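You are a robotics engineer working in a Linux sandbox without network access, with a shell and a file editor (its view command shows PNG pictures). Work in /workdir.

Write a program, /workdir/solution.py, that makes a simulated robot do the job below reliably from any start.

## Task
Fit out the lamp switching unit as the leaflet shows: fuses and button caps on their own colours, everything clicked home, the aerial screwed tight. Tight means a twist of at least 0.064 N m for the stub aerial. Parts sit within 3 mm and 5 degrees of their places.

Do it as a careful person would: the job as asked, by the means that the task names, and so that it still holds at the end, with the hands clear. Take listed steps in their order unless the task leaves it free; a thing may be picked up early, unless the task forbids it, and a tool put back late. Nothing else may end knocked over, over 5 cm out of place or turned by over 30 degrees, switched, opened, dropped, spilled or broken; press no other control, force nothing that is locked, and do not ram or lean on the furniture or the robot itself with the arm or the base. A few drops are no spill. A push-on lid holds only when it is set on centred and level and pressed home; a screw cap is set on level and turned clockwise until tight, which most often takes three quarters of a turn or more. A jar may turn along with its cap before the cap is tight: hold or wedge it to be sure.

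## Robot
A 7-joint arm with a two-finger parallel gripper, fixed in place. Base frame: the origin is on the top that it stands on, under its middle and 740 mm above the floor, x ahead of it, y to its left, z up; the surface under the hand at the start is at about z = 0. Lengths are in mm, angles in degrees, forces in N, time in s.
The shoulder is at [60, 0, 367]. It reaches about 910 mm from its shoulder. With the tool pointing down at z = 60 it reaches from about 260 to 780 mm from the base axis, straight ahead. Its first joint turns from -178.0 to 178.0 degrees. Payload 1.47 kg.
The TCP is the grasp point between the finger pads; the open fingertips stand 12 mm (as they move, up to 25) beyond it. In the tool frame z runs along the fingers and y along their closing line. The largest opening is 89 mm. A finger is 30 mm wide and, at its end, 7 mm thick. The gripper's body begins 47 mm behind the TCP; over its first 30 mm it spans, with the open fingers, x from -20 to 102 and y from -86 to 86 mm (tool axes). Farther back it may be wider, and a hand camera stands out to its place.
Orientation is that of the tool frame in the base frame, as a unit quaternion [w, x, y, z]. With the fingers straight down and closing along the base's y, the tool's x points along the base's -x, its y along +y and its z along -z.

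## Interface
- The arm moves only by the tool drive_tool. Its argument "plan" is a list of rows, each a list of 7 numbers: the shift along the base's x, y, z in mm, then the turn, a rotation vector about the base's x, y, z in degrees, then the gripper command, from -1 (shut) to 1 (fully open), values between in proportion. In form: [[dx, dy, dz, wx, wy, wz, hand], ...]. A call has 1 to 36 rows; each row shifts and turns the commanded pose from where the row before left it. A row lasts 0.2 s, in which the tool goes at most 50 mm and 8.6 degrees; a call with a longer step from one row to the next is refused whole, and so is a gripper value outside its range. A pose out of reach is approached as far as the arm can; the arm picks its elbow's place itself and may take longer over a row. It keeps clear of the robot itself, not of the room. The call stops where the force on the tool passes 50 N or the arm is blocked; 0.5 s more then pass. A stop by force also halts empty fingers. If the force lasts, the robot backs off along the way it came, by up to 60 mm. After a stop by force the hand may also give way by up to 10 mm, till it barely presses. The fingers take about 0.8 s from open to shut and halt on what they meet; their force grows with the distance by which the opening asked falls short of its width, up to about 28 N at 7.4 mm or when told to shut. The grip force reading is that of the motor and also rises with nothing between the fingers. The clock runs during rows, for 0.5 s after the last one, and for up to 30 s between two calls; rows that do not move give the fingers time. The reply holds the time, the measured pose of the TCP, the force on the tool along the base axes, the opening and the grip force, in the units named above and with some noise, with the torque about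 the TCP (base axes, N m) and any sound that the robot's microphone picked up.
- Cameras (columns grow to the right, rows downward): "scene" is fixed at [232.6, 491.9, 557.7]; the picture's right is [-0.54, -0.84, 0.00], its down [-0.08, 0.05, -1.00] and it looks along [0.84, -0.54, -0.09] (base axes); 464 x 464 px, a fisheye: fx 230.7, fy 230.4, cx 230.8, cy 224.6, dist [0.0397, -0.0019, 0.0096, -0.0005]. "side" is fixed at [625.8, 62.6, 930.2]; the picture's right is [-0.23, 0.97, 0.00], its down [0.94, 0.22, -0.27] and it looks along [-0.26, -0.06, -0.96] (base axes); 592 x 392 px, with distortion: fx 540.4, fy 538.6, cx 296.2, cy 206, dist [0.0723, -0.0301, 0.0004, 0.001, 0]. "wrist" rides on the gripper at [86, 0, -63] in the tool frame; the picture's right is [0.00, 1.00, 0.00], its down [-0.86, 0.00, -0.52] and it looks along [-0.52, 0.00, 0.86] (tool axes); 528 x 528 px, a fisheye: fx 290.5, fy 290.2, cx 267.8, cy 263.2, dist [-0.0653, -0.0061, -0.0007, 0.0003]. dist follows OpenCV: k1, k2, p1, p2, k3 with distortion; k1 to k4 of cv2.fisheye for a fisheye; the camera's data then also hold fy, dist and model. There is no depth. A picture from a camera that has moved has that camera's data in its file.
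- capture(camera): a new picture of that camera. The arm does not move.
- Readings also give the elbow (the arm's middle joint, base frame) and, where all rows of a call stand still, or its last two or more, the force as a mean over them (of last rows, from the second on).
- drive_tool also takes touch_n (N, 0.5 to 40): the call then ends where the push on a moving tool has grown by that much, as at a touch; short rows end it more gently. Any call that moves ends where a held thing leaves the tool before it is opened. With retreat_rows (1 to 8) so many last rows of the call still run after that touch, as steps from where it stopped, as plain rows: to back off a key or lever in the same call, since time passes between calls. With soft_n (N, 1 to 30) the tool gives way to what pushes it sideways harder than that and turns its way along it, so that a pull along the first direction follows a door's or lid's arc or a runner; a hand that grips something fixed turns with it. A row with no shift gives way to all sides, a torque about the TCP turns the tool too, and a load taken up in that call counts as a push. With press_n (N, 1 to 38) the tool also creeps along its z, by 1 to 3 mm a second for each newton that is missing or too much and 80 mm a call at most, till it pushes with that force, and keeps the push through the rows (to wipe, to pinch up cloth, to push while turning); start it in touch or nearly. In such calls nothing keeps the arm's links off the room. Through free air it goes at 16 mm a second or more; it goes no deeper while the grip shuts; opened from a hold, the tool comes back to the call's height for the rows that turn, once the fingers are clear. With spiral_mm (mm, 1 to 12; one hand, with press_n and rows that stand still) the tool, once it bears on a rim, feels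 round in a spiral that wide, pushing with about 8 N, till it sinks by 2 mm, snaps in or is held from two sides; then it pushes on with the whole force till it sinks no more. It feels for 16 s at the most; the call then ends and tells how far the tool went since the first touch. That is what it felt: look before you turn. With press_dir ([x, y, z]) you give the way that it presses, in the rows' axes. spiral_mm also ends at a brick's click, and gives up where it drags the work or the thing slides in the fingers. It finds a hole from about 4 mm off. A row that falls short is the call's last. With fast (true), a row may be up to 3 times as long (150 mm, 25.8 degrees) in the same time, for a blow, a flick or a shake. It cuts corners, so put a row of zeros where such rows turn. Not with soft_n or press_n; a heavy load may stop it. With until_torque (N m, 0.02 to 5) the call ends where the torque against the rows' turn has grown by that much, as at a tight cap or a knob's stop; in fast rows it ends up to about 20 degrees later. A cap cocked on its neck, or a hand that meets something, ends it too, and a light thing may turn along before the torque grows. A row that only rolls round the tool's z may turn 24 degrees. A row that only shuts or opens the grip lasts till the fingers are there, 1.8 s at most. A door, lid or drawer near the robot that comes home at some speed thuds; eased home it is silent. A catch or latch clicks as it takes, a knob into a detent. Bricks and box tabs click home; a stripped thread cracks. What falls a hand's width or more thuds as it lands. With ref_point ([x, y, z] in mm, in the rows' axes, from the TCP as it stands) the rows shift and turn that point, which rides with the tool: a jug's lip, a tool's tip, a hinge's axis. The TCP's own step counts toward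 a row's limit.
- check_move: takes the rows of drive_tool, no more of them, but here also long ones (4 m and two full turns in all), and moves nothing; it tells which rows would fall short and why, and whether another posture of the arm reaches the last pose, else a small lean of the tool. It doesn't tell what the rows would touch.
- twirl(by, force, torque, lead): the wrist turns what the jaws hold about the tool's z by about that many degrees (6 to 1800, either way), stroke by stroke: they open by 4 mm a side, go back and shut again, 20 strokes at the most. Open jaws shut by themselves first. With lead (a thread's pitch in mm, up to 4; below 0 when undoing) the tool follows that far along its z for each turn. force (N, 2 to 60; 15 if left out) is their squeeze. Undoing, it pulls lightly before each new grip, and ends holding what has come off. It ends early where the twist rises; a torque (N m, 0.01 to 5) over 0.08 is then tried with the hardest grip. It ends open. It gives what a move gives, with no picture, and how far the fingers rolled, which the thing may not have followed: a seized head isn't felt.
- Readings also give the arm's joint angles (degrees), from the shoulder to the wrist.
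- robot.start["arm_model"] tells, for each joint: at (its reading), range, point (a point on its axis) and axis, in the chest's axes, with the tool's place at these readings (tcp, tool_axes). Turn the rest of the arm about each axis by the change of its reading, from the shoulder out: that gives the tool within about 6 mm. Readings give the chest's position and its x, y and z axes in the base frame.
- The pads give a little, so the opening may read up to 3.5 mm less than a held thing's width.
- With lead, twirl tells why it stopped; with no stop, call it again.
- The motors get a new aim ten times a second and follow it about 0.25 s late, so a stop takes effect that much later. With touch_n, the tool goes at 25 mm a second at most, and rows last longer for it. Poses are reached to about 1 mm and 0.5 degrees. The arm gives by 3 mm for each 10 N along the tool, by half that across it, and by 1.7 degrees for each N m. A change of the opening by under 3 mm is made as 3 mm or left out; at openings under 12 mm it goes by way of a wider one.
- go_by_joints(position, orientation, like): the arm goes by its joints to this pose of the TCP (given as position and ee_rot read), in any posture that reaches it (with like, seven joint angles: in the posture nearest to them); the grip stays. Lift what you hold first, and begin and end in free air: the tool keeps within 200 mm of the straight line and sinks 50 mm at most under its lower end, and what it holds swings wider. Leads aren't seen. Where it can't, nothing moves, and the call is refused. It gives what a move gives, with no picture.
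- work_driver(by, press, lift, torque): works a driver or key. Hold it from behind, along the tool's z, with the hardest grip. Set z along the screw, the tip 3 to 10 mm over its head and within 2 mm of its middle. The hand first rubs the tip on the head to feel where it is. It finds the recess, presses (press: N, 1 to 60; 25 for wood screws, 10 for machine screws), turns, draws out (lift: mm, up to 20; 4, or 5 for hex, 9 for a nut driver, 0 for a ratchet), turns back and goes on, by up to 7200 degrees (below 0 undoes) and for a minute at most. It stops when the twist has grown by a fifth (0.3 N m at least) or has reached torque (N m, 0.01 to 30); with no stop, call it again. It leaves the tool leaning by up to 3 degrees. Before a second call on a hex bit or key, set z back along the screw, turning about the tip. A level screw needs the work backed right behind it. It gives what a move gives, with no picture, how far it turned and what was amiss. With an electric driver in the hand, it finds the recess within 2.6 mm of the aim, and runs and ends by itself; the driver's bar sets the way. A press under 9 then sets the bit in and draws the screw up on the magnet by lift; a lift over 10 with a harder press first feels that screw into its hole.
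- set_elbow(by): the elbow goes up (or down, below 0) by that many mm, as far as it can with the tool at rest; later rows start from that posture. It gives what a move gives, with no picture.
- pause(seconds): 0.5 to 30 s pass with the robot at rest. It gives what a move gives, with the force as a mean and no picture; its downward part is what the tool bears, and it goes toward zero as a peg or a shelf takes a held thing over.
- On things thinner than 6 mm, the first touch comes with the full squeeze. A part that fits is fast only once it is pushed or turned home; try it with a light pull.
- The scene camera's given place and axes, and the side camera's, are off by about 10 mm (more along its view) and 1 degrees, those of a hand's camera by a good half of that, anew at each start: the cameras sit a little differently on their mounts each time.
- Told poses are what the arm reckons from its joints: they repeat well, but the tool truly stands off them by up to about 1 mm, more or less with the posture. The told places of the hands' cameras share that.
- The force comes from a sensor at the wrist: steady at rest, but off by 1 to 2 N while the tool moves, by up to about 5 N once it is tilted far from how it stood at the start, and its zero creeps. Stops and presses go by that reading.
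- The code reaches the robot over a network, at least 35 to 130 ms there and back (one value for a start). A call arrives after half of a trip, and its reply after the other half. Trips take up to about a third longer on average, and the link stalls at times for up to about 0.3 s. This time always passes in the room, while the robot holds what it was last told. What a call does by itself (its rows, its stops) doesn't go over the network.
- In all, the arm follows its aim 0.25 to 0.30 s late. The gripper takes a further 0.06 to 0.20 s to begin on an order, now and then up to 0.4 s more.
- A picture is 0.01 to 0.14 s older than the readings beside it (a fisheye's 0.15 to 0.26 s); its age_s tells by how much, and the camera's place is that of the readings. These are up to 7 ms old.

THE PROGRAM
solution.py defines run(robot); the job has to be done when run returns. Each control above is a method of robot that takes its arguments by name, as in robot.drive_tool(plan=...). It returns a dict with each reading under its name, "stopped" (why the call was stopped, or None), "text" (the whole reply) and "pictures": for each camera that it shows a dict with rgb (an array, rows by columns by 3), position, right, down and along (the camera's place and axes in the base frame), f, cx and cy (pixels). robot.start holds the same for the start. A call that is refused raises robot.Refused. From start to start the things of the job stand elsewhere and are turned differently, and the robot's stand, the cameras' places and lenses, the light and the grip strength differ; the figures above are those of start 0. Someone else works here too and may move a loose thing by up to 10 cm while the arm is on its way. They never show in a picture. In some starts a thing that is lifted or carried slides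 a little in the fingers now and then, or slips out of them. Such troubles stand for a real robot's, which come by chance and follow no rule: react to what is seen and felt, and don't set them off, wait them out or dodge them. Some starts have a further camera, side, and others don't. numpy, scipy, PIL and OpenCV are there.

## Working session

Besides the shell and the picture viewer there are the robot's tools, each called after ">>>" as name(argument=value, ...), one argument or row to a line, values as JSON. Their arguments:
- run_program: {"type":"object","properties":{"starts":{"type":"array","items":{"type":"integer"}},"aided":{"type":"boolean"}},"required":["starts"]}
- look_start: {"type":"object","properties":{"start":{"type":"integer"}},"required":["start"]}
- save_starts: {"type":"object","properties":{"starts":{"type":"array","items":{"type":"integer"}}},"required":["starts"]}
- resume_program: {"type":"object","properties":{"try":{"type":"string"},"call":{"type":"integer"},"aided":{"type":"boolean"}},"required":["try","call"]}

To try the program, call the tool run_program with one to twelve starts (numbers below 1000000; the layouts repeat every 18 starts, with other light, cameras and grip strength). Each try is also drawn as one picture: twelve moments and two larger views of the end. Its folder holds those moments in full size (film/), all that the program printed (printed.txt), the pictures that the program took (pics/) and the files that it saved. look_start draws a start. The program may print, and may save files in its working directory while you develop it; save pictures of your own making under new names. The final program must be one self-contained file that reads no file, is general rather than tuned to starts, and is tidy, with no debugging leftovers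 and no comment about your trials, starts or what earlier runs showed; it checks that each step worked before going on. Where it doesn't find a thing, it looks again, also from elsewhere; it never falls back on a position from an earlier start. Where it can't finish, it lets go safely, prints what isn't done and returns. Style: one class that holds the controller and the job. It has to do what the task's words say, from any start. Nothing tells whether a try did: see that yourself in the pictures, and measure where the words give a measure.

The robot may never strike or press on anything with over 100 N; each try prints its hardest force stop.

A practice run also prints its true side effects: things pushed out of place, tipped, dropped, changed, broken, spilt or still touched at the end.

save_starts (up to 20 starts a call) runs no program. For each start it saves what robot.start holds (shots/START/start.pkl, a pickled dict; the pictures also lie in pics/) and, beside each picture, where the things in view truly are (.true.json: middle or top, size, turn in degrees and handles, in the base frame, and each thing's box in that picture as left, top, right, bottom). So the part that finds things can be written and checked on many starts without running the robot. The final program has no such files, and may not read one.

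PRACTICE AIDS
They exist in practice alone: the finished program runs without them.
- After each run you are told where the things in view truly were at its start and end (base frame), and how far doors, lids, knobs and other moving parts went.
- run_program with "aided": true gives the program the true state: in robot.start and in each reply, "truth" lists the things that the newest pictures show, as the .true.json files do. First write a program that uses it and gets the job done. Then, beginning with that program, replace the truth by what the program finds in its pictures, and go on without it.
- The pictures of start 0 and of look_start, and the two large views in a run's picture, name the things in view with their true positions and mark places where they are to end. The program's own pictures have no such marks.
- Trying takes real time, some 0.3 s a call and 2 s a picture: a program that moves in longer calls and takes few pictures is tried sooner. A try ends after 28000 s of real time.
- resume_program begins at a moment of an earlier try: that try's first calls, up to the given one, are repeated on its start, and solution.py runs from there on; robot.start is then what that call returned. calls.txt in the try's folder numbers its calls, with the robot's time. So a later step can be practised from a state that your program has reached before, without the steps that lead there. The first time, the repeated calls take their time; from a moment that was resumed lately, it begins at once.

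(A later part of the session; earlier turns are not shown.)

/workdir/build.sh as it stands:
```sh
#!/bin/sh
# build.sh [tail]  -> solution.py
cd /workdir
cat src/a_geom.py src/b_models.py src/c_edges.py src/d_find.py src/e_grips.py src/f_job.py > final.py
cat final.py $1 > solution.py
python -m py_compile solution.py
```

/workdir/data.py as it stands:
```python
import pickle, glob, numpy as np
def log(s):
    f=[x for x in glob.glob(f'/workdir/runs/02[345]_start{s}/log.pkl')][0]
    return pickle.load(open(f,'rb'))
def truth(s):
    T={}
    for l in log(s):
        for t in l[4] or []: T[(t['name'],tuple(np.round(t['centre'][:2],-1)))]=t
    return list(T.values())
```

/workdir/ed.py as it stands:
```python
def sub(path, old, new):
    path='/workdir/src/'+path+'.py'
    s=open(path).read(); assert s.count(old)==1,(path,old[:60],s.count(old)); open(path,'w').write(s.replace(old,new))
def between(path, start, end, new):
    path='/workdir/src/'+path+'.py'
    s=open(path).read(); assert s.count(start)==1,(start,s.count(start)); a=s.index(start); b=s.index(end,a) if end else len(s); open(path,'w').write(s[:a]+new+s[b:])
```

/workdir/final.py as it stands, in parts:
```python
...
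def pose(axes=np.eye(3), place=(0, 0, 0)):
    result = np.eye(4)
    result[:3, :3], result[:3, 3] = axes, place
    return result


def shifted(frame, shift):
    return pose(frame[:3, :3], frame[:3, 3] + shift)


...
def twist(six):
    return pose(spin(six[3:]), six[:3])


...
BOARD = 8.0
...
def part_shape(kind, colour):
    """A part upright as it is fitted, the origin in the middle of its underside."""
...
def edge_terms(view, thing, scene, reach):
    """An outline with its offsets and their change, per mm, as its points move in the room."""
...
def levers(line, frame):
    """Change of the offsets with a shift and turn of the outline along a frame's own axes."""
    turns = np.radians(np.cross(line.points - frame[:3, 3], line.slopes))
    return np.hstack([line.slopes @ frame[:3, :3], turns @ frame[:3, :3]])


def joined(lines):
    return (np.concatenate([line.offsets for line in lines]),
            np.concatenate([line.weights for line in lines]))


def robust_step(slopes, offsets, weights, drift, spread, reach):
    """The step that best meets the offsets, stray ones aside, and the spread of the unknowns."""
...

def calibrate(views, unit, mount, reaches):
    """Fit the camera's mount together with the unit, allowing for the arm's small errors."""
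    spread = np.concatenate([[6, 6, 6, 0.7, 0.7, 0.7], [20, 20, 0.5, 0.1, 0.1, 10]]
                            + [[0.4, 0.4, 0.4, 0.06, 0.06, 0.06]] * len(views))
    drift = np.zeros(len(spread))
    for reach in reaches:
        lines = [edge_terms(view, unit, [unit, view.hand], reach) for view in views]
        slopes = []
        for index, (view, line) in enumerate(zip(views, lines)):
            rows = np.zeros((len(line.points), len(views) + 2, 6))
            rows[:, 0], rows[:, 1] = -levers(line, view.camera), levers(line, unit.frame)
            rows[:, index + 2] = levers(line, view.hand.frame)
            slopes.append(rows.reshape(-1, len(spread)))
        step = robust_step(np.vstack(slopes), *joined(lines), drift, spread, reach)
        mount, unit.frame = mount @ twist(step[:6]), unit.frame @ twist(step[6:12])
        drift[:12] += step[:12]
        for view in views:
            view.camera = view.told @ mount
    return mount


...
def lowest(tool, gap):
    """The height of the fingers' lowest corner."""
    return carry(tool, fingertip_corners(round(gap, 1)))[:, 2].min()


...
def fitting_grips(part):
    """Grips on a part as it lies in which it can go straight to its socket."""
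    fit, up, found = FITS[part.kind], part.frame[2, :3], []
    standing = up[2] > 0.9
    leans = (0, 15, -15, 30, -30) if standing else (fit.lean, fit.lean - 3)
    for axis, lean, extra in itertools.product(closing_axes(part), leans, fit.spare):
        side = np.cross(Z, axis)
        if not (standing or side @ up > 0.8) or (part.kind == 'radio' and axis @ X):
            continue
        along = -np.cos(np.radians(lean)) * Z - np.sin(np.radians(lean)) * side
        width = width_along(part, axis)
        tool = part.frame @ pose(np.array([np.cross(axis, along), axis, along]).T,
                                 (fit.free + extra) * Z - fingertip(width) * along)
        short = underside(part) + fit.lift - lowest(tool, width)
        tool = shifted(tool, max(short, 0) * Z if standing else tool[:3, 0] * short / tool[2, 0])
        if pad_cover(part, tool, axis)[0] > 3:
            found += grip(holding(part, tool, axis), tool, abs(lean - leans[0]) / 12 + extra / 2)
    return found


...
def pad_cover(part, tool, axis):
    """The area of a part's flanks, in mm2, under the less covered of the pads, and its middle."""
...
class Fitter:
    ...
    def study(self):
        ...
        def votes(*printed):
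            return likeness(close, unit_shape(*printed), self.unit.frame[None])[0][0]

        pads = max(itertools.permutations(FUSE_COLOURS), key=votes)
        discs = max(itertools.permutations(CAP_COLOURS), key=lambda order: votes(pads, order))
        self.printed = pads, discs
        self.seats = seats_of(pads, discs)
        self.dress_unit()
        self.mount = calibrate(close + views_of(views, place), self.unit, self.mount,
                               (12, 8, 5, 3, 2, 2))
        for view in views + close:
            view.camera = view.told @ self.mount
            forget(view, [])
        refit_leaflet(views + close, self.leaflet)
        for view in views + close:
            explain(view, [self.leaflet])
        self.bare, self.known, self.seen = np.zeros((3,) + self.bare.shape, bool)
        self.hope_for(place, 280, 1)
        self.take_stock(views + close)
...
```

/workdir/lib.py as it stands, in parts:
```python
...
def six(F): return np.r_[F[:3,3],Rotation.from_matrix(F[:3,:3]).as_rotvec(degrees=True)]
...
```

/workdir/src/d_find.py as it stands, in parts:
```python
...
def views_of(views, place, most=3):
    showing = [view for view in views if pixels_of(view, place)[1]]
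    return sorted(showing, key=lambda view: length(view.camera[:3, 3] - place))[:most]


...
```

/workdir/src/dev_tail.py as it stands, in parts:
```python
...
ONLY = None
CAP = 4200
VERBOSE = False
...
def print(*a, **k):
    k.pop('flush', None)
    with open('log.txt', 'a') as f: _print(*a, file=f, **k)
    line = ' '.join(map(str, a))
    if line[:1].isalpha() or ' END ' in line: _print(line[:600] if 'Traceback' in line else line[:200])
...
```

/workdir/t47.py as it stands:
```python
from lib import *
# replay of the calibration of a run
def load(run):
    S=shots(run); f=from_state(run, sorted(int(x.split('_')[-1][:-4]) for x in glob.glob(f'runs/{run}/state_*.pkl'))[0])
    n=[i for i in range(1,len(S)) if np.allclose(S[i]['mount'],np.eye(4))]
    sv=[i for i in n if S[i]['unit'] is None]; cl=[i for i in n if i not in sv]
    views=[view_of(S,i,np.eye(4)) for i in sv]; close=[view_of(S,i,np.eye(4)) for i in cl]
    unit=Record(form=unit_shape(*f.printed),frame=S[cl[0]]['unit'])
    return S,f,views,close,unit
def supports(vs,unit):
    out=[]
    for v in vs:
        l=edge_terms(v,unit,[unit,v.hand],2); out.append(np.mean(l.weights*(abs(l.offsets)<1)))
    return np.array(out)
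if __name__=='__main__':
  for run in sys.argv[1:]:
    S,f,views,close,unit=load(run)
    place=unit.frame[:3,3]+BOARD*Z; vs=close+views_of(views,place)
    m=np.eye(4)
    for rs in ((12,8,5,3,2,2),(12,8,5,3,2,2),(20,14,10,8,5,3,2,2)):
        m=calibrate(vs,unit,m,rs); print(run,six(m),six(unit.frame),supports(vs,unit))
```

```bash
cd /workdir && python - <<'EOF'
from ed import *
between('c_edges','def calibrate(views, unit, mount, reaches):',None,'''def calibrate(views, unit, mount):
    """Fit the camera's mount together with the unit, allowing for the arm's small errors."""
    spread = np.concatenate([[6, 6, 6, 0.7, 0.7, 0.7], [20, 20, 0.5, 0.1, 0.1, 10]]
                            + [[0.4, 0.4, 0.4, 0.06, 0.06, 0.06]] * len(views))
    drift = np.zeros(len(spread))
    for reach in (24, 24, 18, 12, 8, 5, 3, 2, 2):
        lines = [edge_terms(view, unit, [unit, view.hand], reach) for view in views]
        slopes = []
        for index, (view, line) in enumerate(zip(views, lines)):
            rows = np.zeros((len(line.points), len(views) + 2, 6))
            rows[:, 0], rows[:, 1] = -levers(line, view.camera), levers(line, unit.frame)
            rows[:, index + 2] = levers(line, view.hand.frame)
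            slopes.append(rows.reshape(-1, len(spread)))
        slopes, (offsets, weights) = np.vstack(slopes), joined(lines)
        step = robust_step(slopes, offsets, weights, drift, spread, reach)
        mount, unit.frame = mount @ twist(step[:6]), unit.frame @ twist(step[6:12])
        drift[:12] += step[:12]
        for view in views:
            view.camera = view.told @ mount
    if np.mean(weights * (abs(offsets - slopes @ step) < 1)) < 0.5:
        raise RuntimeError('the views of the unit do not agree')
    return mount
''')
sub('f_job','''        self.mount = calibrate(close + views_of(views, place), self.unit, self.mount,
                               (12, 8, 5, 3, 2, 2))
''','''        self.mount = calibrate(close + views_of(views, place), self.unit, self.mount)
''')
sub('e_grips','''        tool = shifted(tool, max(short, 0) * Z if standing else tool[:3, 0] * short / tool[2, 0])
''','''        if short > 0 or not standing:
            tool = shifted(tool, tool[:3, 0] * short / tool[2, 0])
''')
EOF
cat > t51.py <<'EOF'
from t47 import *
for run in sys.argv[1:]:
    S,f,views,close,unit=load(run)
    place=unit.frame[:3,3]+BOARD*Z; vs=close+views_of(views,place)
    try: m=calibrate(vs,unit,np.eye(4)); print(run,six(m).round(1),six(unit.frame),supports(vs,unit))
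    except RuntimeError as e: print(run,e)
EOF
python t51.py 040_start12{6,7,8,9} 038_start112 038_start121
python - <<'EOF'
import os; os.chdir('/workdir')
from lib import *
for kind,col in (('cap','white'),('radio','red'),('relay','blue'),('fuse','red'),('aerial','brass')):
    form=part_shape(kind,col); p=Record(kind=kind,colour=col,form=form,frame=pose(place=(400,0,0)))
    W=fitting_grips(p)[::3]; seen=set()
    for w in W:
        T=w.path[-1]; k=(round(abs(np.degrees(np.arcsin(T[2,0])))),round(pad_cover(p,T,w.held.axis)[0]/5)*5,round(lowest(T,w.held.width),1))
        seen.add(k)
    print(kind,sorted(seen))
EOF
```

```text
040_start126 [-1.4  6.8  6.7 -0.3 -0.7 -0.1] [ 313.15 -136.55   -0.24   -0.01    0.03   47.57] [0.85 0.89 0.79 0.79 0.73 0.58 0.69]
040_start127 [  1.3  -0.5 -13.7  -0.1   0.1   0.4] [549.67  65.    -0.01  -0.08   0.13  -0.12] [0.83 0.85 0.73 0.8  0.72 0.72 0.77]
040_start128 [-2.1  1.2 -1.9  0.5 -0.2  0.6] [ 352.01 -266.98   -0.27   -0.13   -0.05 -130.46] [0.78 0.84 0.8  0.8  0.75 0.69 0.64]
040_start129 [ 3.2  1.1  1.7 -0.1  0.1 -0.2] [ 436.69 -227.26    0.01   -0.09    0.11  -48.58] [0.78 0.85 0.78 0.75 0.77 0.79 0.77]
038_start112 [-0.   2.5 -4.   0.   0.4  0.5] [ 275.6  -316.31    0.01    0.09   -0.13 -135.83] [0.41 0.76 0.76 0.81 0.72 0.72 0.68]
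038_start121 [ 1.1 -4.7  4.3  0.1 -0.4 -0.5] [ 288.66 -341.02   -0.     -0.09    0.08   72.15] [0.43 0.85 0.82 0.85 0.83 0.83 0.6 ]
cap [(0, 15, np.float64(8.2)), (0, 20, np.float64(8.2)), (0, 30, np.float64(5.7)), (0, 35, np.float64(5.7)), (0, 45, np.float64(4.2)), (0, 50, np.float64(4.2)), (15, 15, np.float64(4.6)), (15, 30, np.float64(2.1)), (15, 35, np.float64(2.1)), (15, 40, np.float64(2.0)), (15, 45, np.float64(2.0)), (30, 15, np.float64(2.0)), (30, 20, np.float64(2.0)), (30, 30, np.float64(2.0)), (30, 35, np.float64(2.0)), (30, 40, np.float64(2.0)), (30, 45, np.float64(2.0))]
radio [(0, 40, np.float64(3.7)), (0, 40, np.float64(5.2)), (15, 30, np.float64(2.0)), (15, 35, np.float64(2.0)), (30, 20, np.float64(2.0))]
relay [(0, 155, np.float64(26.7)), (0, 205, np.float64(24.2)), (0, 205, np.float64(26.7)), (0, 235, np.float64(22.7)), (0, 275, np.float64(24.2)), (0, 315, np.float64(22.7)), (15, 150, np.float64(23.1)), (15, 195, np.float64(23.1)), (15, 205, np.float64(20.6)), (15, 235, np.float64(19.1)), (15, 265, np.float64(20.6)), (15, 305, np.float64(19.1)), (30, 150, np.float64(19.8)), (30, 195, np.float64(19.8)), (30, 200, np.float64(17.3)), (30, 235, np.float64(15.8)), (30, 260, np.float64(17.3)), (30, 295, np.float64(15.8))]
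fuse [(0, 10, np.float64(16.2)), (0, 15, np.float64(15.2)), (0, 45, np.float64(16.2)), (0, 60, np.float64(15.2)), (15, 10, np.float64(12.6)), (15, 15, np.float64(11.6)), (15, 45, np.float64(12.6)), (15, 60, np.float64(11.6)), (30, 10, np.float64(9.3)), (30, 15, np.float64(8.3)), (30, 50, np.float64(9.3)), (30, 65, np.float64(8.3))]
aerial [(0, 75, np.float64(19.7)), (0, 90, np.float64(17.2)), (0, 100, np.float64(15.7)), (15, 75, np.float64(16.1)), (15, 90, np.float64(13.6)), (15, 95, np.float64(13.6)), (15, 100, np.float64(12.1)), (15, 105, np.float64(12.1)), (30, 70, np.float64(12.8)), (30, 75, np.float64(12.8)), (30, 90, np.float64(10.3)), (30, 100, np.float64(8.8)), (30, 105, np.float64(8.8))]
```

```bash
cd /workdir && python - <<'EOF'
import pickle,numpy as np
o=pickle.load(open('tmp/col0.pkl','rb')); d={x[0]:(x[6],x[7]) for x in o}
r=sorted([(round(float(v[1][2]-v[1][0]),2),k,k%18) for k,v in d.items()]); print(r[:5],r[-5:])
EOF
sed -i 's/^CAP = 4200/CAP = 2900/' src/dev_tail.py; ./build.sh src/dev_tail.py
```

```text
[(-0.15, 2043, 9), (-0.11, 2030, 14), (-0.1, 2059, 7), (-0.08, 2078, 8), (-0.08, 2079, 9)] [(0.09, 77777, 17), (0.11, 2035, 1), (0.12, 2040, 6), (0.15, 2090, 2), (0.25, 13, 13)]
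```

>>> run_program(
  starts=[126,129,2024,2030,2059,2043,2092,2003,2040,2090],
)

```text
start 126: the program ran to its end; ended at 2672 s after 1727 calls; force stops 0; side effects: none; picture: runs/046_start126/film.png
truly, at the start (base frame, mm): lamp switching unit middle [313.0, -137.0, 11.0], turned 47.0 degrees; relay middle [238.0, -35.0, 11.0], turned -134.0 degrees; relay middle [305.0, 128.0, 11.0], turned 78.0 degrees; relay middle [560.0, -147.0, 11.0], turned -13.0 degrees; purple fuse middle [510.0, -110.0, 3.0], turned -44.0 degrees; red fuse middle [564.0, -232.0, 3.0], turned 79.0 degrees; yellow fuse middle [504.0, -33.0, 3.0], turned 89.0 degrees; blue button cap middle [384.0, 75.0, 7.0], turned 19.0 degrees; white button cap middle [220.0, 73.0, 7.0], turned -3.0 degrees; orange button cap middle [248.0, 200.0, 7.0], turned -37.0 degrees; radio board middle [665.0, -148.0, 6.0], turned -42.0 degrees; stub aerial middle [502.0, -254.0, 6.0], turned -106.0 degrees; leaflet middle [649.0, 115.0, 133.0], turned -57.0 degrees
truly, at the end (base frame, mm): lamp switching unit middle [312.0, -135.0, 11.0], turned 47.0 degrees; relay middle [272.0, -131.0, 26.0], turned -133.0 degrees; relay middle [311.0, -88.0, 26.0], turned -133.0 degrees; relay middle [233.0, -174.0, 26.0], turned -133.0 degrees; purple fuse middle [263.0, -202.0, 18.0], turned -132.0 degrees; red fuse middle [302.0, -159.0, 18.0], turned 48.0 degrees; yellow fuse middle [342.0, -116.0, 18.0], turned -133.0 degrees; blue button cap middle [290.0, -226.0, 21.0], turned -39.0 degrees; white button cap middle [329.0, -183.0, 21.0], turned -61.0 degrees; orange button cap middle [368.0, -141.0, 21.0], turned -94.0 degrees; radio board middle [510.0, -150.0, 11.0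], turned -31.0 degrees; stub aerial middle [502.0, -254.0, 6.0], turned -106.0 degrees; leaflet middle [649.0, 115.0, 133.0], turned -57.0 degrees
truly, parts that move: bench meter range knob turns from 0 (shut) to 180 (open) degrees: 0 at the start, 0 to 0 on the way, 0 at the end
red fuse: it slipped out of the fingers
red radio: it slipped out of the fingers
red radio: it slipped out of the fingers
red radio: it is not to be found
red radio: it is not to be found
red radio: it is not to be found
red radio: it is not to be found
red radio: it is not to be found
red radio: it is not to be found
red radio: it is not to be found
red radio: it is not to be found
red radio: it is not where it was
red radio: it is not to be found
red radio: it is not to be found
red radio: it is not to be found
red radio: it is not to be found
red radio: it is not to be found
red radio: it is not where it was
red radio: it is not to be found
red radio: it is not to be found
red radio: it is not where it was
#1712 t2672/2946 END [('f', 0.7), ('f', 0.2), ('f', 0.5), ('c', 0.1), ('c', -0.1), ('c', 0.1), ('r', 0.4), ('r', -0.6), ('r', -0.0), ('r', None), ('a', None)] MB 448 cpu 285

start 129: the program ran to its end; ended at 1455 s after 854 calls; force stops 0; side effects: none; picture: runs/046_start129/film.png
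truly, at the start (base frame, mm): lamp switching unit middle [437.0, -227.0, 11.0], turned -48.0 degrees; relay middle [117.0, -167.0, 11.0], turned -58.0 degrees; relay middle [214.0, -14.0, 11.0], turned -133.0 degrees; relay middle [213.0, -180.0, 11.0], turned -15.0 degrees; purple fuse middle [707.0, -506.0, 3.0], turned 104.0 degrees; red fuse middle [648.0, -331.0, 3.0], turned -62.0 degrees; yellow fuse middle [475.0, -453.0, 3.0], turned 58.0 degrees; blue button cap middle [337.0, 57.0, 7.0], turned 153.0 degrees; white button cap middle [282.0, -261.0, 7.0], turned 69.0 degrees; orange button cap middle [280.0, -44.0, 7.0], turned -72.0 degrees; radio board middle [487.0, -587.0, 6.0], turned 5.0 degrees; stub aerial middle [607.0, -359.0, 6.0], turned -32.0 degrees
truly, at the end (base frame, mm): lamp switching unit middle [438.0, -227.0, 11.0], turned -49.0 degrees; relay middle [484.0, -231.0, 26.0], turned 131.0 degrees; relay middle [407.0, -144.0, 26.0], turned 131.0 degrees; relay middle [446.0, -188.0, 26.0], turned 132.0 degrees; purple fuse middle [377.0, -172.0, 18.0], turned 132.0 degrees; red fuse middle [415.0, -215.0, 18.0], turned 132.0 degrees; yellow fuse middle [453.0, -259.0, 18.0], turned 132.0 degrees; blue button cap middle [350.0, -195.0, 21.0], turned 115.0 degrees; white button cap middle [388.0, -239.0, 21.0], turned 91.0 degrees; orange button cap middle [426.0, -282.0, 21.0], turned -98.0 degrees; radio board middle [477.0, -310.0, 14.0], turned -49.0 degrees; stub aerial middle [530.0, -263.0, 41.0], turned -130.0 degrees; leaflet middle [653.0, -112.0, 133.0], turned -43.0 degrees
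truly, parts that move: bench meter range knob turns from 0 (shut) to 180 (open) degrees: 0 at the start, 0 to 0 on the way, 0 at the end
red fuse: the fingers did not close on it
#854 t1454/1807 END [('f', 0.2), ('f', 0.2), ('f', -0.3), ('c', 0.3), ('c', 0.2), ('c', -0.3), ('r', -0.4), ('r', -0.5), ('r', -1.0), ('r', 0.2), ('a', 0.8)] MB 505 cpu 111

start 2024: the program ran to its end; ended at 1295 s after 792 calls; force stops 0; side effects: none; picture: runs/046_start2024/film.png
truly, at the start (base frame, mm): lamp switching unit middle [428.0, -272.0, 11.0], turned -46.0 degrees; relay middle [256.0, -63.0, 11.0], turned -68.0 degrees; relay middle [239.0, 2.0, 11.0], turned -1.0 degrees; relay middle [274.0, -137.0, 11.0], turned 138.0 degrees; purple fuse middle [490.0, -471.0, 3.0], turned -90.0 degrees; red fuse middle [527.0, -209.0, 3.0], turned -180.0 degrees; yellow fuse middle [520.0, -650.0, 3.0], turned 173.0 degrees; blue button cap middle [330.0, -72.0, 7.0], turned 56.0 degrees; white button cap middle [177.0, -216.0, 7.0], turned 68.0 degrees; orange button cap middle [220.0, -162.0, 7.0], turned 29.0 degrees; radio board middle [542.0, -529.0, 6.0], turned -136.0 degrees; stub aerial middle [682.0, -369.0, 6.0], turned 117.0 degrees
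truly, at the end (base frame, mm): lamp switching unit middle [427.0, -272.0, 11.0], turned -47.0 degrees; relay middle [474.0, -275.0, 26.0], turned 133.0 degrees; relay middle [394.0, -190.0, 26.0], turned 133.0 degrees; relay middle [434.0, -233.0, 26.0], turned -47.0 degrees; purple fuse middle [364.0, -219.0, 18.0], turned 133.0 degrees; red fuse middle [404.0, -261.0, 18.0], turned 133.0 degrees; yellow fuse middle [444.0, -303.0, 18.0], turned 133.0 degrees; blue button cap middle [338.0, -243.0, 21.0], turned 28.0 degrees; white button cap middle [378.0, -286.0, 21.0], turned 85.0 degrees; orange button cap middle [418.0, -328.0, 21.0], turned 29.0 degrees; radio board middle [470.0, -353.0, 14.0], turned -47.0 degrees; stub aerial middle [521.0, -305.0, 41.0], turned -91.0 degrees; leaflet middle [643.0, -126.0, 133.0], turned -48.0 degrees
truly, parts that move: bench meter range knob turns from 0 (shut) to 180 (open) degrees: 0 at the start, 0 to 0 on the way, 0 at the end
blue relay: the unit is not where it was
#792 t1295/1702 END [('f', 0.4), ('f', 0.6), ('f', 0.2), ('c', -0.1), ('c', 0.0), ('c', -0.4), ('r', -0.7), ('r', -0.5), ('r', -1.1), ('r', 0.3), ('a', 1.4)] MB 505 cpu 97

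start 2030: the program ran to its end; ended at 1369 s after 801 calls; force stops 0; side effects: none; picture: runs/046_start2030/film.png
truly, at the start (base frame, mm): lamp switching unit middle [391.0, 194.0, 11.0], turned -137.0 degrees; relay middle [678.0, 324.0, 11.0], turned -116.0 degrees; relay middle [333.0, 437.0, 11.0], turned -83.0 degrees; relay middle [589.0, 257.0, 11.0], turned 95.0 degrees; purple fuse middle [202.0, 214.0, 3.0], turned 140.0 degrees; red fuse middle [153.0, 0.0, 3.0], turned -159.0 degrees; yellow fuse middle [364.0, -134.0, 3.0], turned -38.0 degrees; blue button cap middle [575.0, 355.0, 7.0], turned 50.0 degrees; white button cap middle [369.0, 377.0, 7.0], turned 43.0 degrees; orange button cap middle [664.0, 442.0, 7.0], turned 149.0 degrees; radio board middle [293.0, -25.0, 6.0], turned -51.0 degrees; stub aerial middle [397.0, 16.0, 6.0], turned 59.0 degrees
truly, at the end (base frame, mm): lamp switching unit middle [391.0, 193.0, 11.0], turned -137.0 degrees; relay middle [430.0, 187.0, 26.0], turned -137.0 degrees; relay middle [388.0, 147.0, 26.0], turned -137.0 degrees; relay middle [473.0, 226.0, 26.0], turned 43.0 degrees; purple fuse middle [444.0, 256.0, 18.0], turned 44.0 degrees; red fuse middle [402.0, 217.0, 18.0], turned 44.0 degrees; yellow fuse middle [360.0, 177.0, 18.0], turned 44.0 degrees; blue button cap middle [420.0, 282.0, 21.0], turned 51.0 degrees; white button cap middle [378.0, 243.0, 21.0], turned 42.0 degrees; orange button cap middle [335.0, 203.0, 21.0], turned 142.0 degrees; radio board middle [310.0, 151.0, 14.0], turned -136.0 degrees; stub aerial middle [358.0, 100.0, 41.0], turned -17.0 degrees; leaflet middle [600.0, -1.0, 133.0], turned -126.0 degrees
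truly, parts that move: bench meter range knob turns from 0 (shut) to 180 (open) degrees: 0 at the start, 0 to 0 on the way, 0 at the end; solder station heat knob turns from 0 (shut) to 270 (open) degrees: 0 at the start, 0 to 0 on the way, 0 at the end
blue relay: the fingers did not close on it
#800 t1369/1694 END [('f', 0.4), ('f', -0.3), ('f', 0.3), ('c', -0.1), ('c', -0.2), ('c', 0.0), ('r', -0.8), ('r', 0.7), ('r', 0.8), ('r', 0.1), ('a', 2.3)] MB 514 cpu 95

start 2059: the program ran to its end; ended at 1474 s after 878 calls; force stops 0; side effects: none; picture: runs/046_start2059/film.png
truly, at the start (base frame, mm): lamp switching unit middle [442.0, -335.0, 11.0], turned 44.0 degrees; relay middle [317.0, -279.0, 11.0], turned -55.0 degrees; relay middle [203.0, 13.0, 11.0], turned -98.0 degrees; relay middle [260.0, -199.0, 11.0], turned 168.0 degrees; purple fuse middle [638.0, -542.0, 3.0], turned -180.0 degrees; red fuse middle [725.0, -441.0, 5.0], turned 79.0 degrees; yellow fuse middle [692.0, -328.0, 3.0], turned 99.0 degrees; blue button cap middle [417.0, -152.0, 7.0], turned -118.0 degrees; white button cap middle [534.0, 33.0, 7.0], turned 39.0 degrees; orange button cap middle [332.0, -76.0, 7.0], turned 9.0 degrees; radio board middle [656.0, -300.0, 6.0], turned -47.0 degrees; stub aerial middle [732.0, -379.0, 6.0], turned -27.0 degrees; leaflet middle [729.0, -161.0, 133.0], turned -50.0 degrees
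truly, at the end (base frame, mm): lamp switching unit middle [441.0, -335.0, 11.0], turned 44.0 degrees; relay middle [443.0, -289.0, 26.0], turned -136.0 degrees; relay middle [360.0, -370.0, 26.0], turned -136.0 degrees; relay middle [402.0, -329.0, 26.0], turned -136.0 degrees; purple fuse middle [389.0, -399.0, 18.0], turned -136.0 degrees; red fuse middle [431.0, -359.0, 18.0], turned -136.0 degrees; yellow fuse middle [472.0, -318.0, 18.0], turned -135.0 degrees; blue button cap middle [414.0, -425.0, 21.0], turned -147.0 degrees; white button cap middle [456.0, -384.0, 21.0], turned -98.0 degrees; orange button cap middle [497.0, -344.0, 21.0], turned -21.0 degrees; radio board middle [522.0, -292.0, 14.0], turned 44.0 degrees; stub aerial middle [473.0, -242.0, 41.0], turned -34.0 degrees; leaflet middle [729.0, -161.0, 133.0], turned -50.0 degrees
truly, parts that move: bench meter range knob turns from 0 (shut) to 180 (open) degrees: 0 at the start, 0 to 0 on the way, 0 at the end
red fuse: it lies too near something else
#878 t1474/1837 END [('f', 0.0), ('f', 0.3), ('f', 0.2), ('c', 0.1), ('c', -0.1), ('c', 0.0), ('r', -0.3), ('r', -0.5), ('r', -0.5), ('r', 0.0), ('a', 1.4)] MB 512 cpu 131

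start 2043: the program ran to its end; ended at 1616 s after 987 calls; force stops 0; side effects: none; picture: runs/046_start2043/film.png
truly, at the start (base frame, mm): lamp switching unit middle [529.0, -240.0, 11.0], turned -45.0 degrees; relay middle [471.0, -44.0, 11.0], turned -151.0 degrees; relay middle [417.0, -89.0, 11.0], turned -35.0 degrees; relay middle [274.0, -21.0, 11.0], turned -5.0 degrees; purple fuse middle [499.0, -484.0, 3.0], turned 5.0 degrees; red fuse middle [711.0, -408.0, 6.0], turned 11.0 degrees; yellow fuse middle [621.0, -140.0, 3.0], turned -53.0 degrees; blue button cap middle [312.0, -131.0, 7.0], turned -141.0 degrees; white button cap middle [406.0, -346.0, 7.0], turned -4.0 degrees; orange button cap middle [282.0, 69.0, 7.0], turned -148.0 degrees; radio board middle [576.0, -552.0, 6.0], turned -97.0 degrees; stub aerial middle [784.0, -352.0, 6.0], turned -70.0 degrees
truly, at the end (base frame, mm): lamp switching unit middle [529.0, -241.0, 11.0], turned -45.0 degrees; relay middle [576.0, -242.0, 26.0], turned 136.0 degrees; relay middle [493.0, -160.0, 26.0], turned -44.0 degrees; relay middle [534.0, -201.0, 26.0], turned -44.0 degrees; purple fuse middle [464.0, -189.0, 18.0], turned 135.0 degrees; red fuse middle [506.0, -230.0, 18.0], turned 136.0 degrees; yellow fuse middle [547.0, -271.0, 18.0], turned 135.0 degrees; blue button cap middle [439.0, -215.0, 21.0], turned -152.0 degrees; white button cap middle [480.0, -256.0, 21.0], turned 13.0 degrees; orange button cap middle [522.0, -297.0, 21.0], turned -160.0 degrees; radio board middle [574.0, -320.0, 14.0], turned -45.0 degrees; stub aerial middle [623.0, -270.0, 41.0], turned -59.0 degrees; leaflet middle [783.0, -103.0, 133.0], turned -47.0 degrees
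truly, parts that move: bench meter range knob turns from 0 (shut) to 180 (open) degrees: 0 at the start, 0 to 0 on the way, 0 at the end
red radio: the fingers met something
red radio: the fingers met something
red radio: the fingers met something
red radio: the fingers met something
brass aerial: the fingers met something
brass aerial: the fingers met something
brass aerial: the fingers met something
brass aerial: the fingers met something
brass aerial: the fingers met something
#987 t1616/1957 END [('f', 0.3), ('f', 0.2), ('f', 0.1), ('c', 0.1), ('c', -0.1), ('c', -0.0), ('r', 0.3), ('r', -0.2), ('r', -1.0), ('r', 0.0), ('a', 2.3)] MB 527 cpu 131

start 2092: the program ran to its end; ended at 1339 s after 776 calls; force stops 0; side effects: none; picture: runs/046_start2092/film.png
truly, at the start (base frame, mm): lamp switching unit middle [275.0, -316.0, 11.0], turned -136.0 degrees; relay middle [351.0, -27.0, 11.0], turned -30.0 degrees; relay middle [389.0, -175.0, 11.0], turned -126.0 degrees; relay middle [330.0, 130.0, 11.0], turned -69.0 degrees; purple fuse middle [547.0, -501.0, 3.0], turned -142.0 degrees; red fuse middle [460.0, -159.0, 3.0], turned 5.0 degrees; yellow fuse middle [334.0, -436.0, 3.0], turned -88.0 degrees; blue button cap middle [309.0, -66.0, 7.0], turned -143.0 degrees; white button cap middle [218.0, -12.0, 7.0], turned -72.0 degrees; orange button cap middle [199.0, -137.0, 7.0], turned 84.0 degrees; radio board middle [559.0, -594.0, 6.0], turned 107.0 degrees; stub aerial middle [426.0, -373.0, 6.0], turned -171.0 degrees
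truly, at the end (base frame, mm): lamp switching unit middle [275.0, -315.0, 11.0], turned -136.0 degrees; relay middle [315.0, -321.0, 26.0], turned -135.0 degrees; relay middle [356.0, -281.0, 26.0], turned -136.0 degrees; relay middle [273.0, -362.0, 26.0], turned -135.0 degrees; purple fuse middle [327.0, -251.0, 18.0], turned -136.0 degrees; red fuse middle [286.0, -292.0, 18.0], turned -136.0 degrees; yellow fuse middle [244.0, -333.0, 18.0], turned -135.0 degrees; blue button cap middle [302.0, -226.0, 21.0], turned -156.0 degrees; white button cap middle [261.0, -266.0, 21.0], turned 82.0 degrees; orange button cap middle [219.0, -307.0, 21.0], turned 69.0 degrees; radio board middle [195.0, -359.0, 14.0], turned -135.0 degrees; stub aerial middle [244.0, -409.0, 41.0], turned -74.0 degrees
truly, parts that move: bench meter range knob turns from 0 (shut) to 180 (open) degrees: 0 at the start, 0 to 0 on the way, 0 at the end
purple fuse: the fingers did not close on it
#775 t1338/1712 END [('f', 0.4), ('f', 0.2), ('f', 0.3), ('c', 0.2), ('c', 1.1), ('c', -0.2), ('r', 0.6), ('r', 0.8), ('r', 0.3), ('r', 0.5), ('a', 1.7)] MB 517 cpu 101

start 2003: the program ran to its end; ended at 1305 s after 789 calls; force stops 0; side effects: none; picture: runs/046_start2003/film.png
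truly, at the start (base frame, mm): lamp switching unit middle [235.0, -391.0, 11.0], turned -90.0 degrees; relay middle [276.0, -215.0, 11.0], turned 9.0 degrees; relay middle [186.0, 6.0, 11.0], turned -116.0 degrees; relay middle [17.0, -352.0, 11.0], turned -87.0 degrees; purple fuse middle [126.0, -645.0, 3.0], turned 136.0 degrees; red fuse middle [248.0, -684.0, 5.0], turned 26.0 degrees; yellow fuse middle [73.0, -466.0, 3.0], turned -144.0 degrees; blue button cap middle [75.0, -302.0, 7.0], turned -6.0 degrees; white button cap middle [99.0, -372.0, 7.0], turned -23.0 degrees; orange button cap middle [195.0, -111.0, 7.0], turned -173.0 degrees; radio board middle [152.0, -580.0, 6.0], turned 146.0 degrees; stub aerial middle [147.0, -712.0, 6.0], turned 104.0 degrees; leaflet middle [467.0, -364.0, 133.0], turned -79.0 degrees
truly, at the end (base frame, mm): lamp switching unit middle [235.0, -391.0, 11.0], turned -90.0 degrees; relay middle [267.0, -368.0, 26.0], turned 90.0 degrees; relay middle [267.0, -310.0, 26.0], turned 89.0 degrees; relay middle [267.0, -426.0, 26.0], turned 89.0 degrees; purple fuse middle [226.0, -309.0, 18.0], turned 89.0 degrees; red fuse middle [226.0, -367.0, 18.0], turned 90.0 degrees; yellow fuse middle [226.0, -425.0, 18.0], turned 89.0 degrees; blue button cap middle [190.0, -309.0, 21.0], turned 7.0 degrees; white button cap middle [190.0, -367.0, 21.0], turned -25.0 degrees; orange button cap middle [190.0, -425.0, 21.0], turned 140.0 degrees; radio board middle [209.0, -479.0, 14.0], turned -91.0 degrees; stub aerial middle [279.0, -480.0, 41.0], turned -104.0 degrees; leaflet middle [467.0, -364.0, 133.0], turned -79.0 degrees
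truly, parts that move: bench meter range knob turns from 0 (shut) to 180 (open) degrees: 0 at the start, 0 to 0 on the way, 0 at the end
red fuse: the fingers met something
red fuse: it lies too near something else
red fuse: it lies too near something else
#787 t1305/1679 END [('f', 0.5), ('f', 0.5), ('f', 0.5), ('c', 0.4), ('c', 0.1), ('c', -0.1), ('r', -0.4), ('r', -0.4), ('r', -0.4), ('r', 0.0), ('a', 1.7)] MB 527 cpu 109

start 2040: the program ran to its end; ended at 1339 s after 850 calls; force stops 0; side effects: none; picture: runs/046_start2040/film.png
truly, at the start (base frame, mm): lamp switching unit middle [366.0, -435.0, 11.0], turned 136.0 degrees; relay middle [268.0, -189.0, 11.0], turned 166.0 degrees; relay middle [547.0, -306.0, 11.0], turned -35.0 degrees; relay middle [323.0, -115.0, 11.0], turned -24.0 degrees; purple fuse middle [508.0, -605.0, 3.0], turned -144.0 degrees; red fuse middle [786.0, -304.0, 3.0], turned -74.0 degrees; yellow fuse middle [526.0, -177.0, 3.0], turned 18.0 degrees; blue button cap middle [416.0, -211.0, 7.0], turned 121.0 degrees; white button cap middle [401.0, -13.0, 7.0], turned 2.0 degrees; orange button cap middle [501.0, -216.0, 7.0], turned -111.0 degrees; radio board middle [649.0, -333.0, 6.0], turned -109.0 degrees; stub aerial middle [615.0, -441.0, 6.0], turned -49.0 degrees; leaflet middle [668.0, -61.0, 133.0], turned -44.0 degrees
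truly, at the end (base frame, mm): lamp switching unit middle [365.0, -435.0, 11.0], turned 136.0 degrees; relay middle [319.0, -434.0, 26.0], turned 136.0 degrees; relay middle [401.0, -515.0, 26.0], turned -44.0 degrees; relay middle [360.0, -475.0, 26.0], turned -44.0 degrees; purple fuse middle [430.0, -486.0, 18.0], turned -44.0 degrees; red fuse middle [389.0, -445.0, 18.0], turned -44.0 degrees; yellow fuse middle [347.0, -405.0, 18.0], turned -45.0 degrees; blue button cap middle [455.0, -460.0, 21.0], turned 107.0 degrees; white button cap middle [414.0, -420.0, 21.0], turned -31.0 degrees; orange button cap middle [372.0, -379.0, 21.0], turned -145.0 degrees; radio board middle [320.0, -355.0, 14.0], turned 136.0 degrees; stub aerial middle [271.0, -406.0, 41.0], turned -109.0 degrees
truly, parts that move: bench meter range knob turns from 0 (shut) to 180 (open) degrees: 0 at the start, 0 to 0 on the way, 0 at the end
blue relay: the fingers did not close on it
#850 t1339/1796 END [('f', 0.4), ('f', 0.2), ('f', 0.0), ('c', 0.1), ('c', 0.1), ('c', 0.1), ('r', -0.0), ('r', -0.2), ('r', 0.2), ('r', 0.1), ('a', 1.6)] MB 517 cpu 90

start 2090: the program ran to its end; ended at 1181 s after 726 calls; force stops 0; side effects: none; picture: runs/046_start2090/film.png
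truly, at the start (base frame, mm): lamp switching unit middle [352.0, -267.0, 11.0], turned -130.0 degrees; relay middle [354.0, 97.0, 11.0], turned -40.0 degrees; relay middle [274.0, -98.0, 11.0], turned -170.0 degrees; relay middle [219.0, -4.0, 11.0], turned 35.0 degrees; purple fuse middle [510.0, -366.0, 3.0], turned 26.0 degrees; red fuse middle [484.0, -306.0, 3.0], turned 18.0 degrees; yellow fuse middle [696.0, -337.0, 3.0], turned 80.0 degrees; blue button cap middle [160.0, -145.0, 7.0], turned 170.0 degrees; white button cap middle [295.0, 18.0, 7.0], turned 59.0 degrees; orange button cap middle [343.0, -19.0, 7.0], turned -120.0 degrees; radio board middle [515.0, -482.0, 6.0], turned -84.0 degrees; stub aerial middle [572.0, -304.0, 6.0], turned 152.0 degrees
truly, at the end (base frame, mm): lamp switching unit middle [352.0, -266.0, 11.0], turned -131.0 degrees; relay middle [429.0, -225.0, 26.0], turned -131.0 degrees; relay middle [354.0, -313.0, 26.0], turned -131.0 degrees; relay middle [392.0, -269.0, 26.0], turned -131.0 degrees; purple fuse middle [398.0, -198.0, 18.0], turned -131.0 degrees; red fuse middle [361.0, -242.0, 18.0], turned -130.0 degrees; yellow fuse middle [323.0, -286.0, 18.0], turned -131.0 degrees; blue button cap middle [371.0, -175.0, 21.0], turned 169.0 degrees; white button cap middle [333.0, -219.0, 21.0], turned 29.0 degrees; orange button cap middle [295.0, -263.0, 21.0], turned -158.0 degrees; radio board middle [275.0, -317.0, 14.0], turned -131.0 degrees; stub aerial middle [328.0, -363.0, 41.0], turned -59.0 degrees; leaflet middle [619.0, -53.0, 133.0], turned -56.0 degrees
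#726 t1181/1534 END [('f', 0.5), ('f', 0.4), ('f', 0.1), ('c', -0.3), ('c', 0.4), ('c', 0.4), ('r', 0.9), ('r', 0.4), ('r', 0.7), ('r', 0.0), ('a', 1.8)] MB 506 cpu 83
```

```bash
cd /workdir; n=$(grep -n "red radio" runs/046_start126/log.txt | head -1 | cut -d: -f1); sed -n "$((n-6)),$((n+45))p" runs/046_start126/log.txt | sed -e 's/  */ /g' -e 's/\[ /[/g' | cut -c1-260; echo; grep -n -B3 "met something" runs/046_start2043/log.txt | sed -e 's/  */ /g' -e 's/\[ /[/g' | cut -c1-330 | head -40
```

```text
 pic70 stock: redrad[664.4 -148.6 6. ] up[0. 0. 1.] m0.51 s0.91
#621 t920/1253 FOUND redrad[664.4 -148.6 6. ] up[0. 0. 1.] m0.51 s0.91 []
#625 t926/1259 pick pic71 redrad[665.3 -148.8 6. ] up[-0. 0. 1.] m0.44 s0.88 direct tot8.8 [665. -149. 29.] h137 t0 gap45 q [-15. 47. 2. 88. -2. 44. -150.]
 gap 40.0 hold-planned [0. 0. -0.] [-0. -0. -0.2]
 pic72 unit True sup0.77 agree0.44 [0.6 0.3 -0.9] 0.17
 #642 drive_tool stopped in row 4: the held thing left the tool; the commanded pose is now the measured one
red radio: it slipped out of the fingers
 pic73 unit True sup0.79 agree0.42 [-0.5 -0.5 -0. ] 0.07
#645 t961/1295 follow unit True [312.1 -135.1 47.5]
 pic74 unit True sup0.68 agree0.39 [0.1 0.2 -0. ] -0.09
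 pic74 stock: redrad[388.7 -87.6 13.8] up[0. -0. 1.] m0.27 s0.61 | braaer[501.7 -253.6 6. ] up[0. 1. -0.1] m0.44 s0.94
#648 t965/1301 search pic74 [441. -103. 169.] h-13 t-0
 pic75 unit True sup0.73 agree0.40 [-0.4 0.1 0. ] 0.12
 pic75 stock: redrad[388.7 -88. 13.8] up[0. -0. 1.] m0.35 s0.61
#652 t972/1309 FOUND redrad[391.9 -89.4 17.3] up[0.1 -0.2 1. ] m0.35 s0.83 propped []
#655 t985/1328 pick pic77 redrad[392. -89.4 17.5] up[0.1 -0.2 1. ] m0.36 s0.82 CARRY tot2.7 [394. -90. 43.] h-42 t1 gap36 q [-11. 8. -4. 154. 2. 18. 26.]
 gap 24.1 hold-planned [-0. -0. -0.] [-0.6 0. -0.4]
#674 t1022/1366 put down redrad[400. -280. 6.] up[-0. 0. 1.] m1.00 s1.00
 pic79 stock: redrad[398.4 -281.2 6. ] up[0. 0. 1.] m0.53 s0.85 | braaer[500.2 -254.2 6. ] up[-0. 1. -0.1] m0.53 s0.79
#678 t1027/1372 FOUND redrad[398.4 -281.2 6. ] up[0. 0. 1.] m0.53 s0.85 []
#682 t1032/1378 pick pic80 redrad[399.9 -281.2 6. ] up[0. 0. 1.] m0.43 s0.79 direct tot2.6 [400. -281. 27.] h-30 t0 gap52 q [-40. 22. -0. 135. -0. 24. -10.]
 gap 40.3 hold-planned [-0. -0.3 0. ] [-1. 0. 0.9]
 #695 go_by_joints stopped: the held thing left the tool; the commanded pose is now the measured one
red radio: it slipped out of the fingers
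 pic81 unit True sup0.80 agree0.43 [0.1 -0.1 -0. ] 0.01
#697 t1055/1400 follow unit True [311.8 -135.1 47.6]
 pic82 unit True sup0.78 agree0.38 [0.2 0. 0. ] -0.15
 pic82 stock: braaer[501.4 -253.5 6. ] up[0. 1. -0.1] m0.45 s0.89
#700 t1060/1406 search pic82 [451. -124. 168.] h-15 t0
 pic83 unit True sup0.73 agree0.31 [0.3 0.3 0.1] 0.00
 pic83 stock: redrad[418. -83.1 22. ] up[0. -0. -1.] m0.25 s0.56 | braaer[501.7 -252.5 6. ] up[0. 1. -0.1] m0.34 s0.98
#702 t1063/1411 search pic83 [389. -4. 168.] h43 t0
 pic84 unit True sup0.78 agree0.37 [-0.6 -0.4 -0.2] 0.03
 pic84 stock: 
 pic85 unit True sup0.74 agree0.40 [0. 0.1 0.4] 0.03
 pic85 stock: redrad[416.3 -89.1 14.2] up[0. 0. -1.] m0.39 s0.58 | braaer[502.6 -253.4 6. ] up[0. 1. -0.1] m0.40 s0.92
#706 t1068/1418 search pic85 [400. -97. 168.] h79 t-0
 pic86 unit True sup0.74 agree0.43 [0.5 -1.3 0.3] 0.09
 pic86 stock: 
 pic87 unit True sup0.79 agree0.41 [-0.4 1. -0.2] 0.03
 pic87 stock: redrad[419.6 -86.5 14.3] up[-0. -0. -1.] m0.34 s0.40 | braaer[502.1 -254.4 6. ] up[-0. 1. -0.1] m0.28 s0.92
#710 t1073/1426 search pic87 [372. -63. 168.] h136 t-0
 pic88 unit True sup0.77 agree0.43 [0.3 0. -0.1] -0.25
 pic88 stock: 
 pic89 unit True sup0.80 agree0.41 [0.1 0.3 -0.4] 0.25
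 pic89 stock: redrad[417.5 -86.7 13.8] up[-0. 0. -1.] m0.42 s0.57 | braaer[502.2 -253.1 6. ] up[-0. 1. -0.1] m0.45 s0.87
#714 t1077/1433 search pic89 [415. -96. 176.] h127 t20
 pic90 unit True sup0.86 agree0.39 [-0.2 -0.3 -0.2] -0.03
 pic90 stock: braaer[501.6 -253.2 6. ] up[0. 1. -0.1] m0.37 s0.74
#716 t1083/1439 search pic90 [342. -208. 168.] h-134 t0
 pic91 unit True sup0.83 agree0.43 [0.4 0.7 0.1] -0.23
 pic91 stock: redrad[417.9 -84.5 13.7] up[-0. 0. -1.] m0.35 s0.80

137-#638 t919/1220 FOUND redrad[575. -552.9 6. ] up[0. -0. 1.] m0.51 s0.93 []
138-#642 t927/1228 pick pic69 redrad[576.8 -551.7 6. ] up[-0. -0. 1.] m0.52 s0.86 direct tot6.5 [577. -549. 29.] h-97 t30 gap52 q [-39. 63. -3. 65. -36. 41. 82.]
139- trace [0. 0.5 3.5]g52.1F[0. 0. -0.] [0. 0.5 3.6]g52.1F[0. 0. -0.] [0.4 -0.2 4.1]g52.1F[0. 0. -0.] [-0.6 0. 4.2]g52.1F[0. 0. -0.] [0.4 -0.3 -0.9]g52.1F[-0. 1. 1.]
140:red radio: the fingers met something
--
144-#656 t951/1249 FOUND redrad[575.9 -551.9 6. ] up[0. 0. 1.] m0.45 s0.98 []
145-#660 t958/1258 pick pic72 redrad[576.6 -551.8 6. ] up[-0. 0. 1.] m0.35 s0.66 direct tot7.8 [577. -549. 29.] h83 t-30 gap52 q [-40. 63. -1. 64. -38. 42. -96.]
146- trace [-0.7 0.1 4. ]g52.1F[0. 1. -1.] [0.1 0.1 3.9]g52.1F[0. 0. -0.] [1.6 0.1 -1. ]g52.1F[0. 1. 1.]
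147:red radio: the fingers met something
--
151-#672 t978/1277 FOUND redrad[576.6 -554.3 6. ] up[-0. 0. 1.] m0.25 s0.74 []
152-#677 t987/1286 pick pic75 redrad[575.8 -551.4 6. ] up[-0. 0. 1.] m0.53 s0.99 CARRY tot0.8 [574. -551. 29.] h-7 t24 gap36 q [-51. 62. 0. 66. 27. 37. -63.]
153- trace [-0.1 0. 4.2]g36.1F[-0. -1. -1.] [0.4 -0.7 0.6]g36.1F[-0. -0. 0.]
154:red radio: the fingers met something
--
158-#688 t1007/1303 FOUND redrad[578.1 -552.5 6. ] up[0. -0. 1.] m0.30 s0.88 []
159-#692 t1018/1315 pick pic78 redrad[575.9 -551.5 6. ] up[0. -0. 1.] m0.56 s0.97 CARRY tot2.5 [571. -551. 29.] h-7 t36 gap36 q [-53. 58. 1. 76. 53. 30. -89.]
160- trace [-1.1 -0.2 3.9]g36.1F[-0. -1. -1.] [-0.2 -0.1 3.8]g36.1F[-1. -1. -1.] [0.2 -0.3 4.8]g36.1F[-0. -1. -1.] [0. 0.7 4. ]g36.1F[-0. -1. -1.] [0.2 0.1 0.8]g36.1F[-0. -1. -0.]
161:red radio: the fingers met something
--
184-#801 t1186/1497 FOUND braaer[783.8 -352.1 6. ] up[-0. 1. -0.1] m0.57 s0.73 []
185-#807 t1196/1507 pick pic90 braaer[784. -351.7 6. ] up[0. 1. -0.1] m0.58 s0.84 CARRY tot5.6 [780. -342. 28.] h-68 t48 gap25 q [-17. 68. 0. 61. -68. 40. 104.]
186- trace [-0. 0.5 4.4]g24.9F[1. 0. -1.] [-0. 0.5 4.4]g24.9F[1. -0. -1.] [-0.2 -0.5 3.3]g24.9F[1. -0. -1.] [0.2 0.5 3.8]g24.9F[0. -0. -1.] [0.6 -0. 1.3]g24.9F[1. -0. 0.]
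187:brass aerial: the fingers met something
--
191-#821 t1218/1524 FOUND braaer[783.2 -351.5 6. ] up[0. 1. -0.1] m0.60 s0.71 []
192-#825 t1226/1533 pick pic93 braaer[784.2 -351.8 6. ] up[0. 1. -0.1] m0.61 s0.87 CARRY tot6.5 [778. -335. 28.] h-69 t48 gap25 q [-16. 67. 0. 63. -69. 40. 105.]
193- trace [0.1 0.4 3.5]g24.9F[1. 0. -1.] [0.1 0.5 3.6]g24.9F[1. 0. -1.] [0.1 -0.5 4.8]g24.9F[1. 0. -1.] [0.1 -0.5 4.1]g24.9F[1. 0. -1.] [0.2 -0.4 1.4]g24.9F[0. 0. -0.]
194:brass aerial: the fingers met something
--
198-#839 t1249/1549 FOUND braaer[785.8 -353.2 6. ] up[-0. 1. -0.1] m0.42 s0.71 []
199-#843 t1262/1562 pick pic96 braaer[784.6 -351.2 6. ] up[-0. 1. -0.1] m0.59 s0.77 CARRY tot8.1 [777. -329. 29.] h-70 t36 gap25 q [-5. 72. -25. 57. -12. 35. 70.]
200- trace [0.5 0.4 4.1]g24.9F[1. 0. -1.] [0.5 -0.6 4. ]g24.9F[1. 0. -1.] [-0.7 -0.3 3.9]g24.9F[1. 0. -1.] [-0.5 0.6 4. ]g24.9F[1. 0. -1.] [0.4 0.4 1.3]g24.9F[1. -0. -0.]
201:brass aerial: the fingers met something
--
207- #866 drive_tool out of reach, approached as far as the arm can: row 1 (row 1: the arm is stretched; short by 4.0 mm and 0.0 degrees)
208- #868 drive_tool out of reach, approached as far as the arm can: row 1 (row 1: the arm is stretched; short by 4.0 mm and 0.0 degrees)
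209- trace [-1.9 0.4 4.3]g24.9F[1. 0. -1.] [-1.9 0.3 4.4]g24.9F[1. 0. -1.] [-1.8 1.3 4.5]g24.9F[1. 0. -0.] [-1.8 1.3 4.6]g24.9F[1. 0. -0.] [-2.1 2.1 1.5]g24.9F[1. 0. -0.]
210:brass aerial: the fingers met something
--
```

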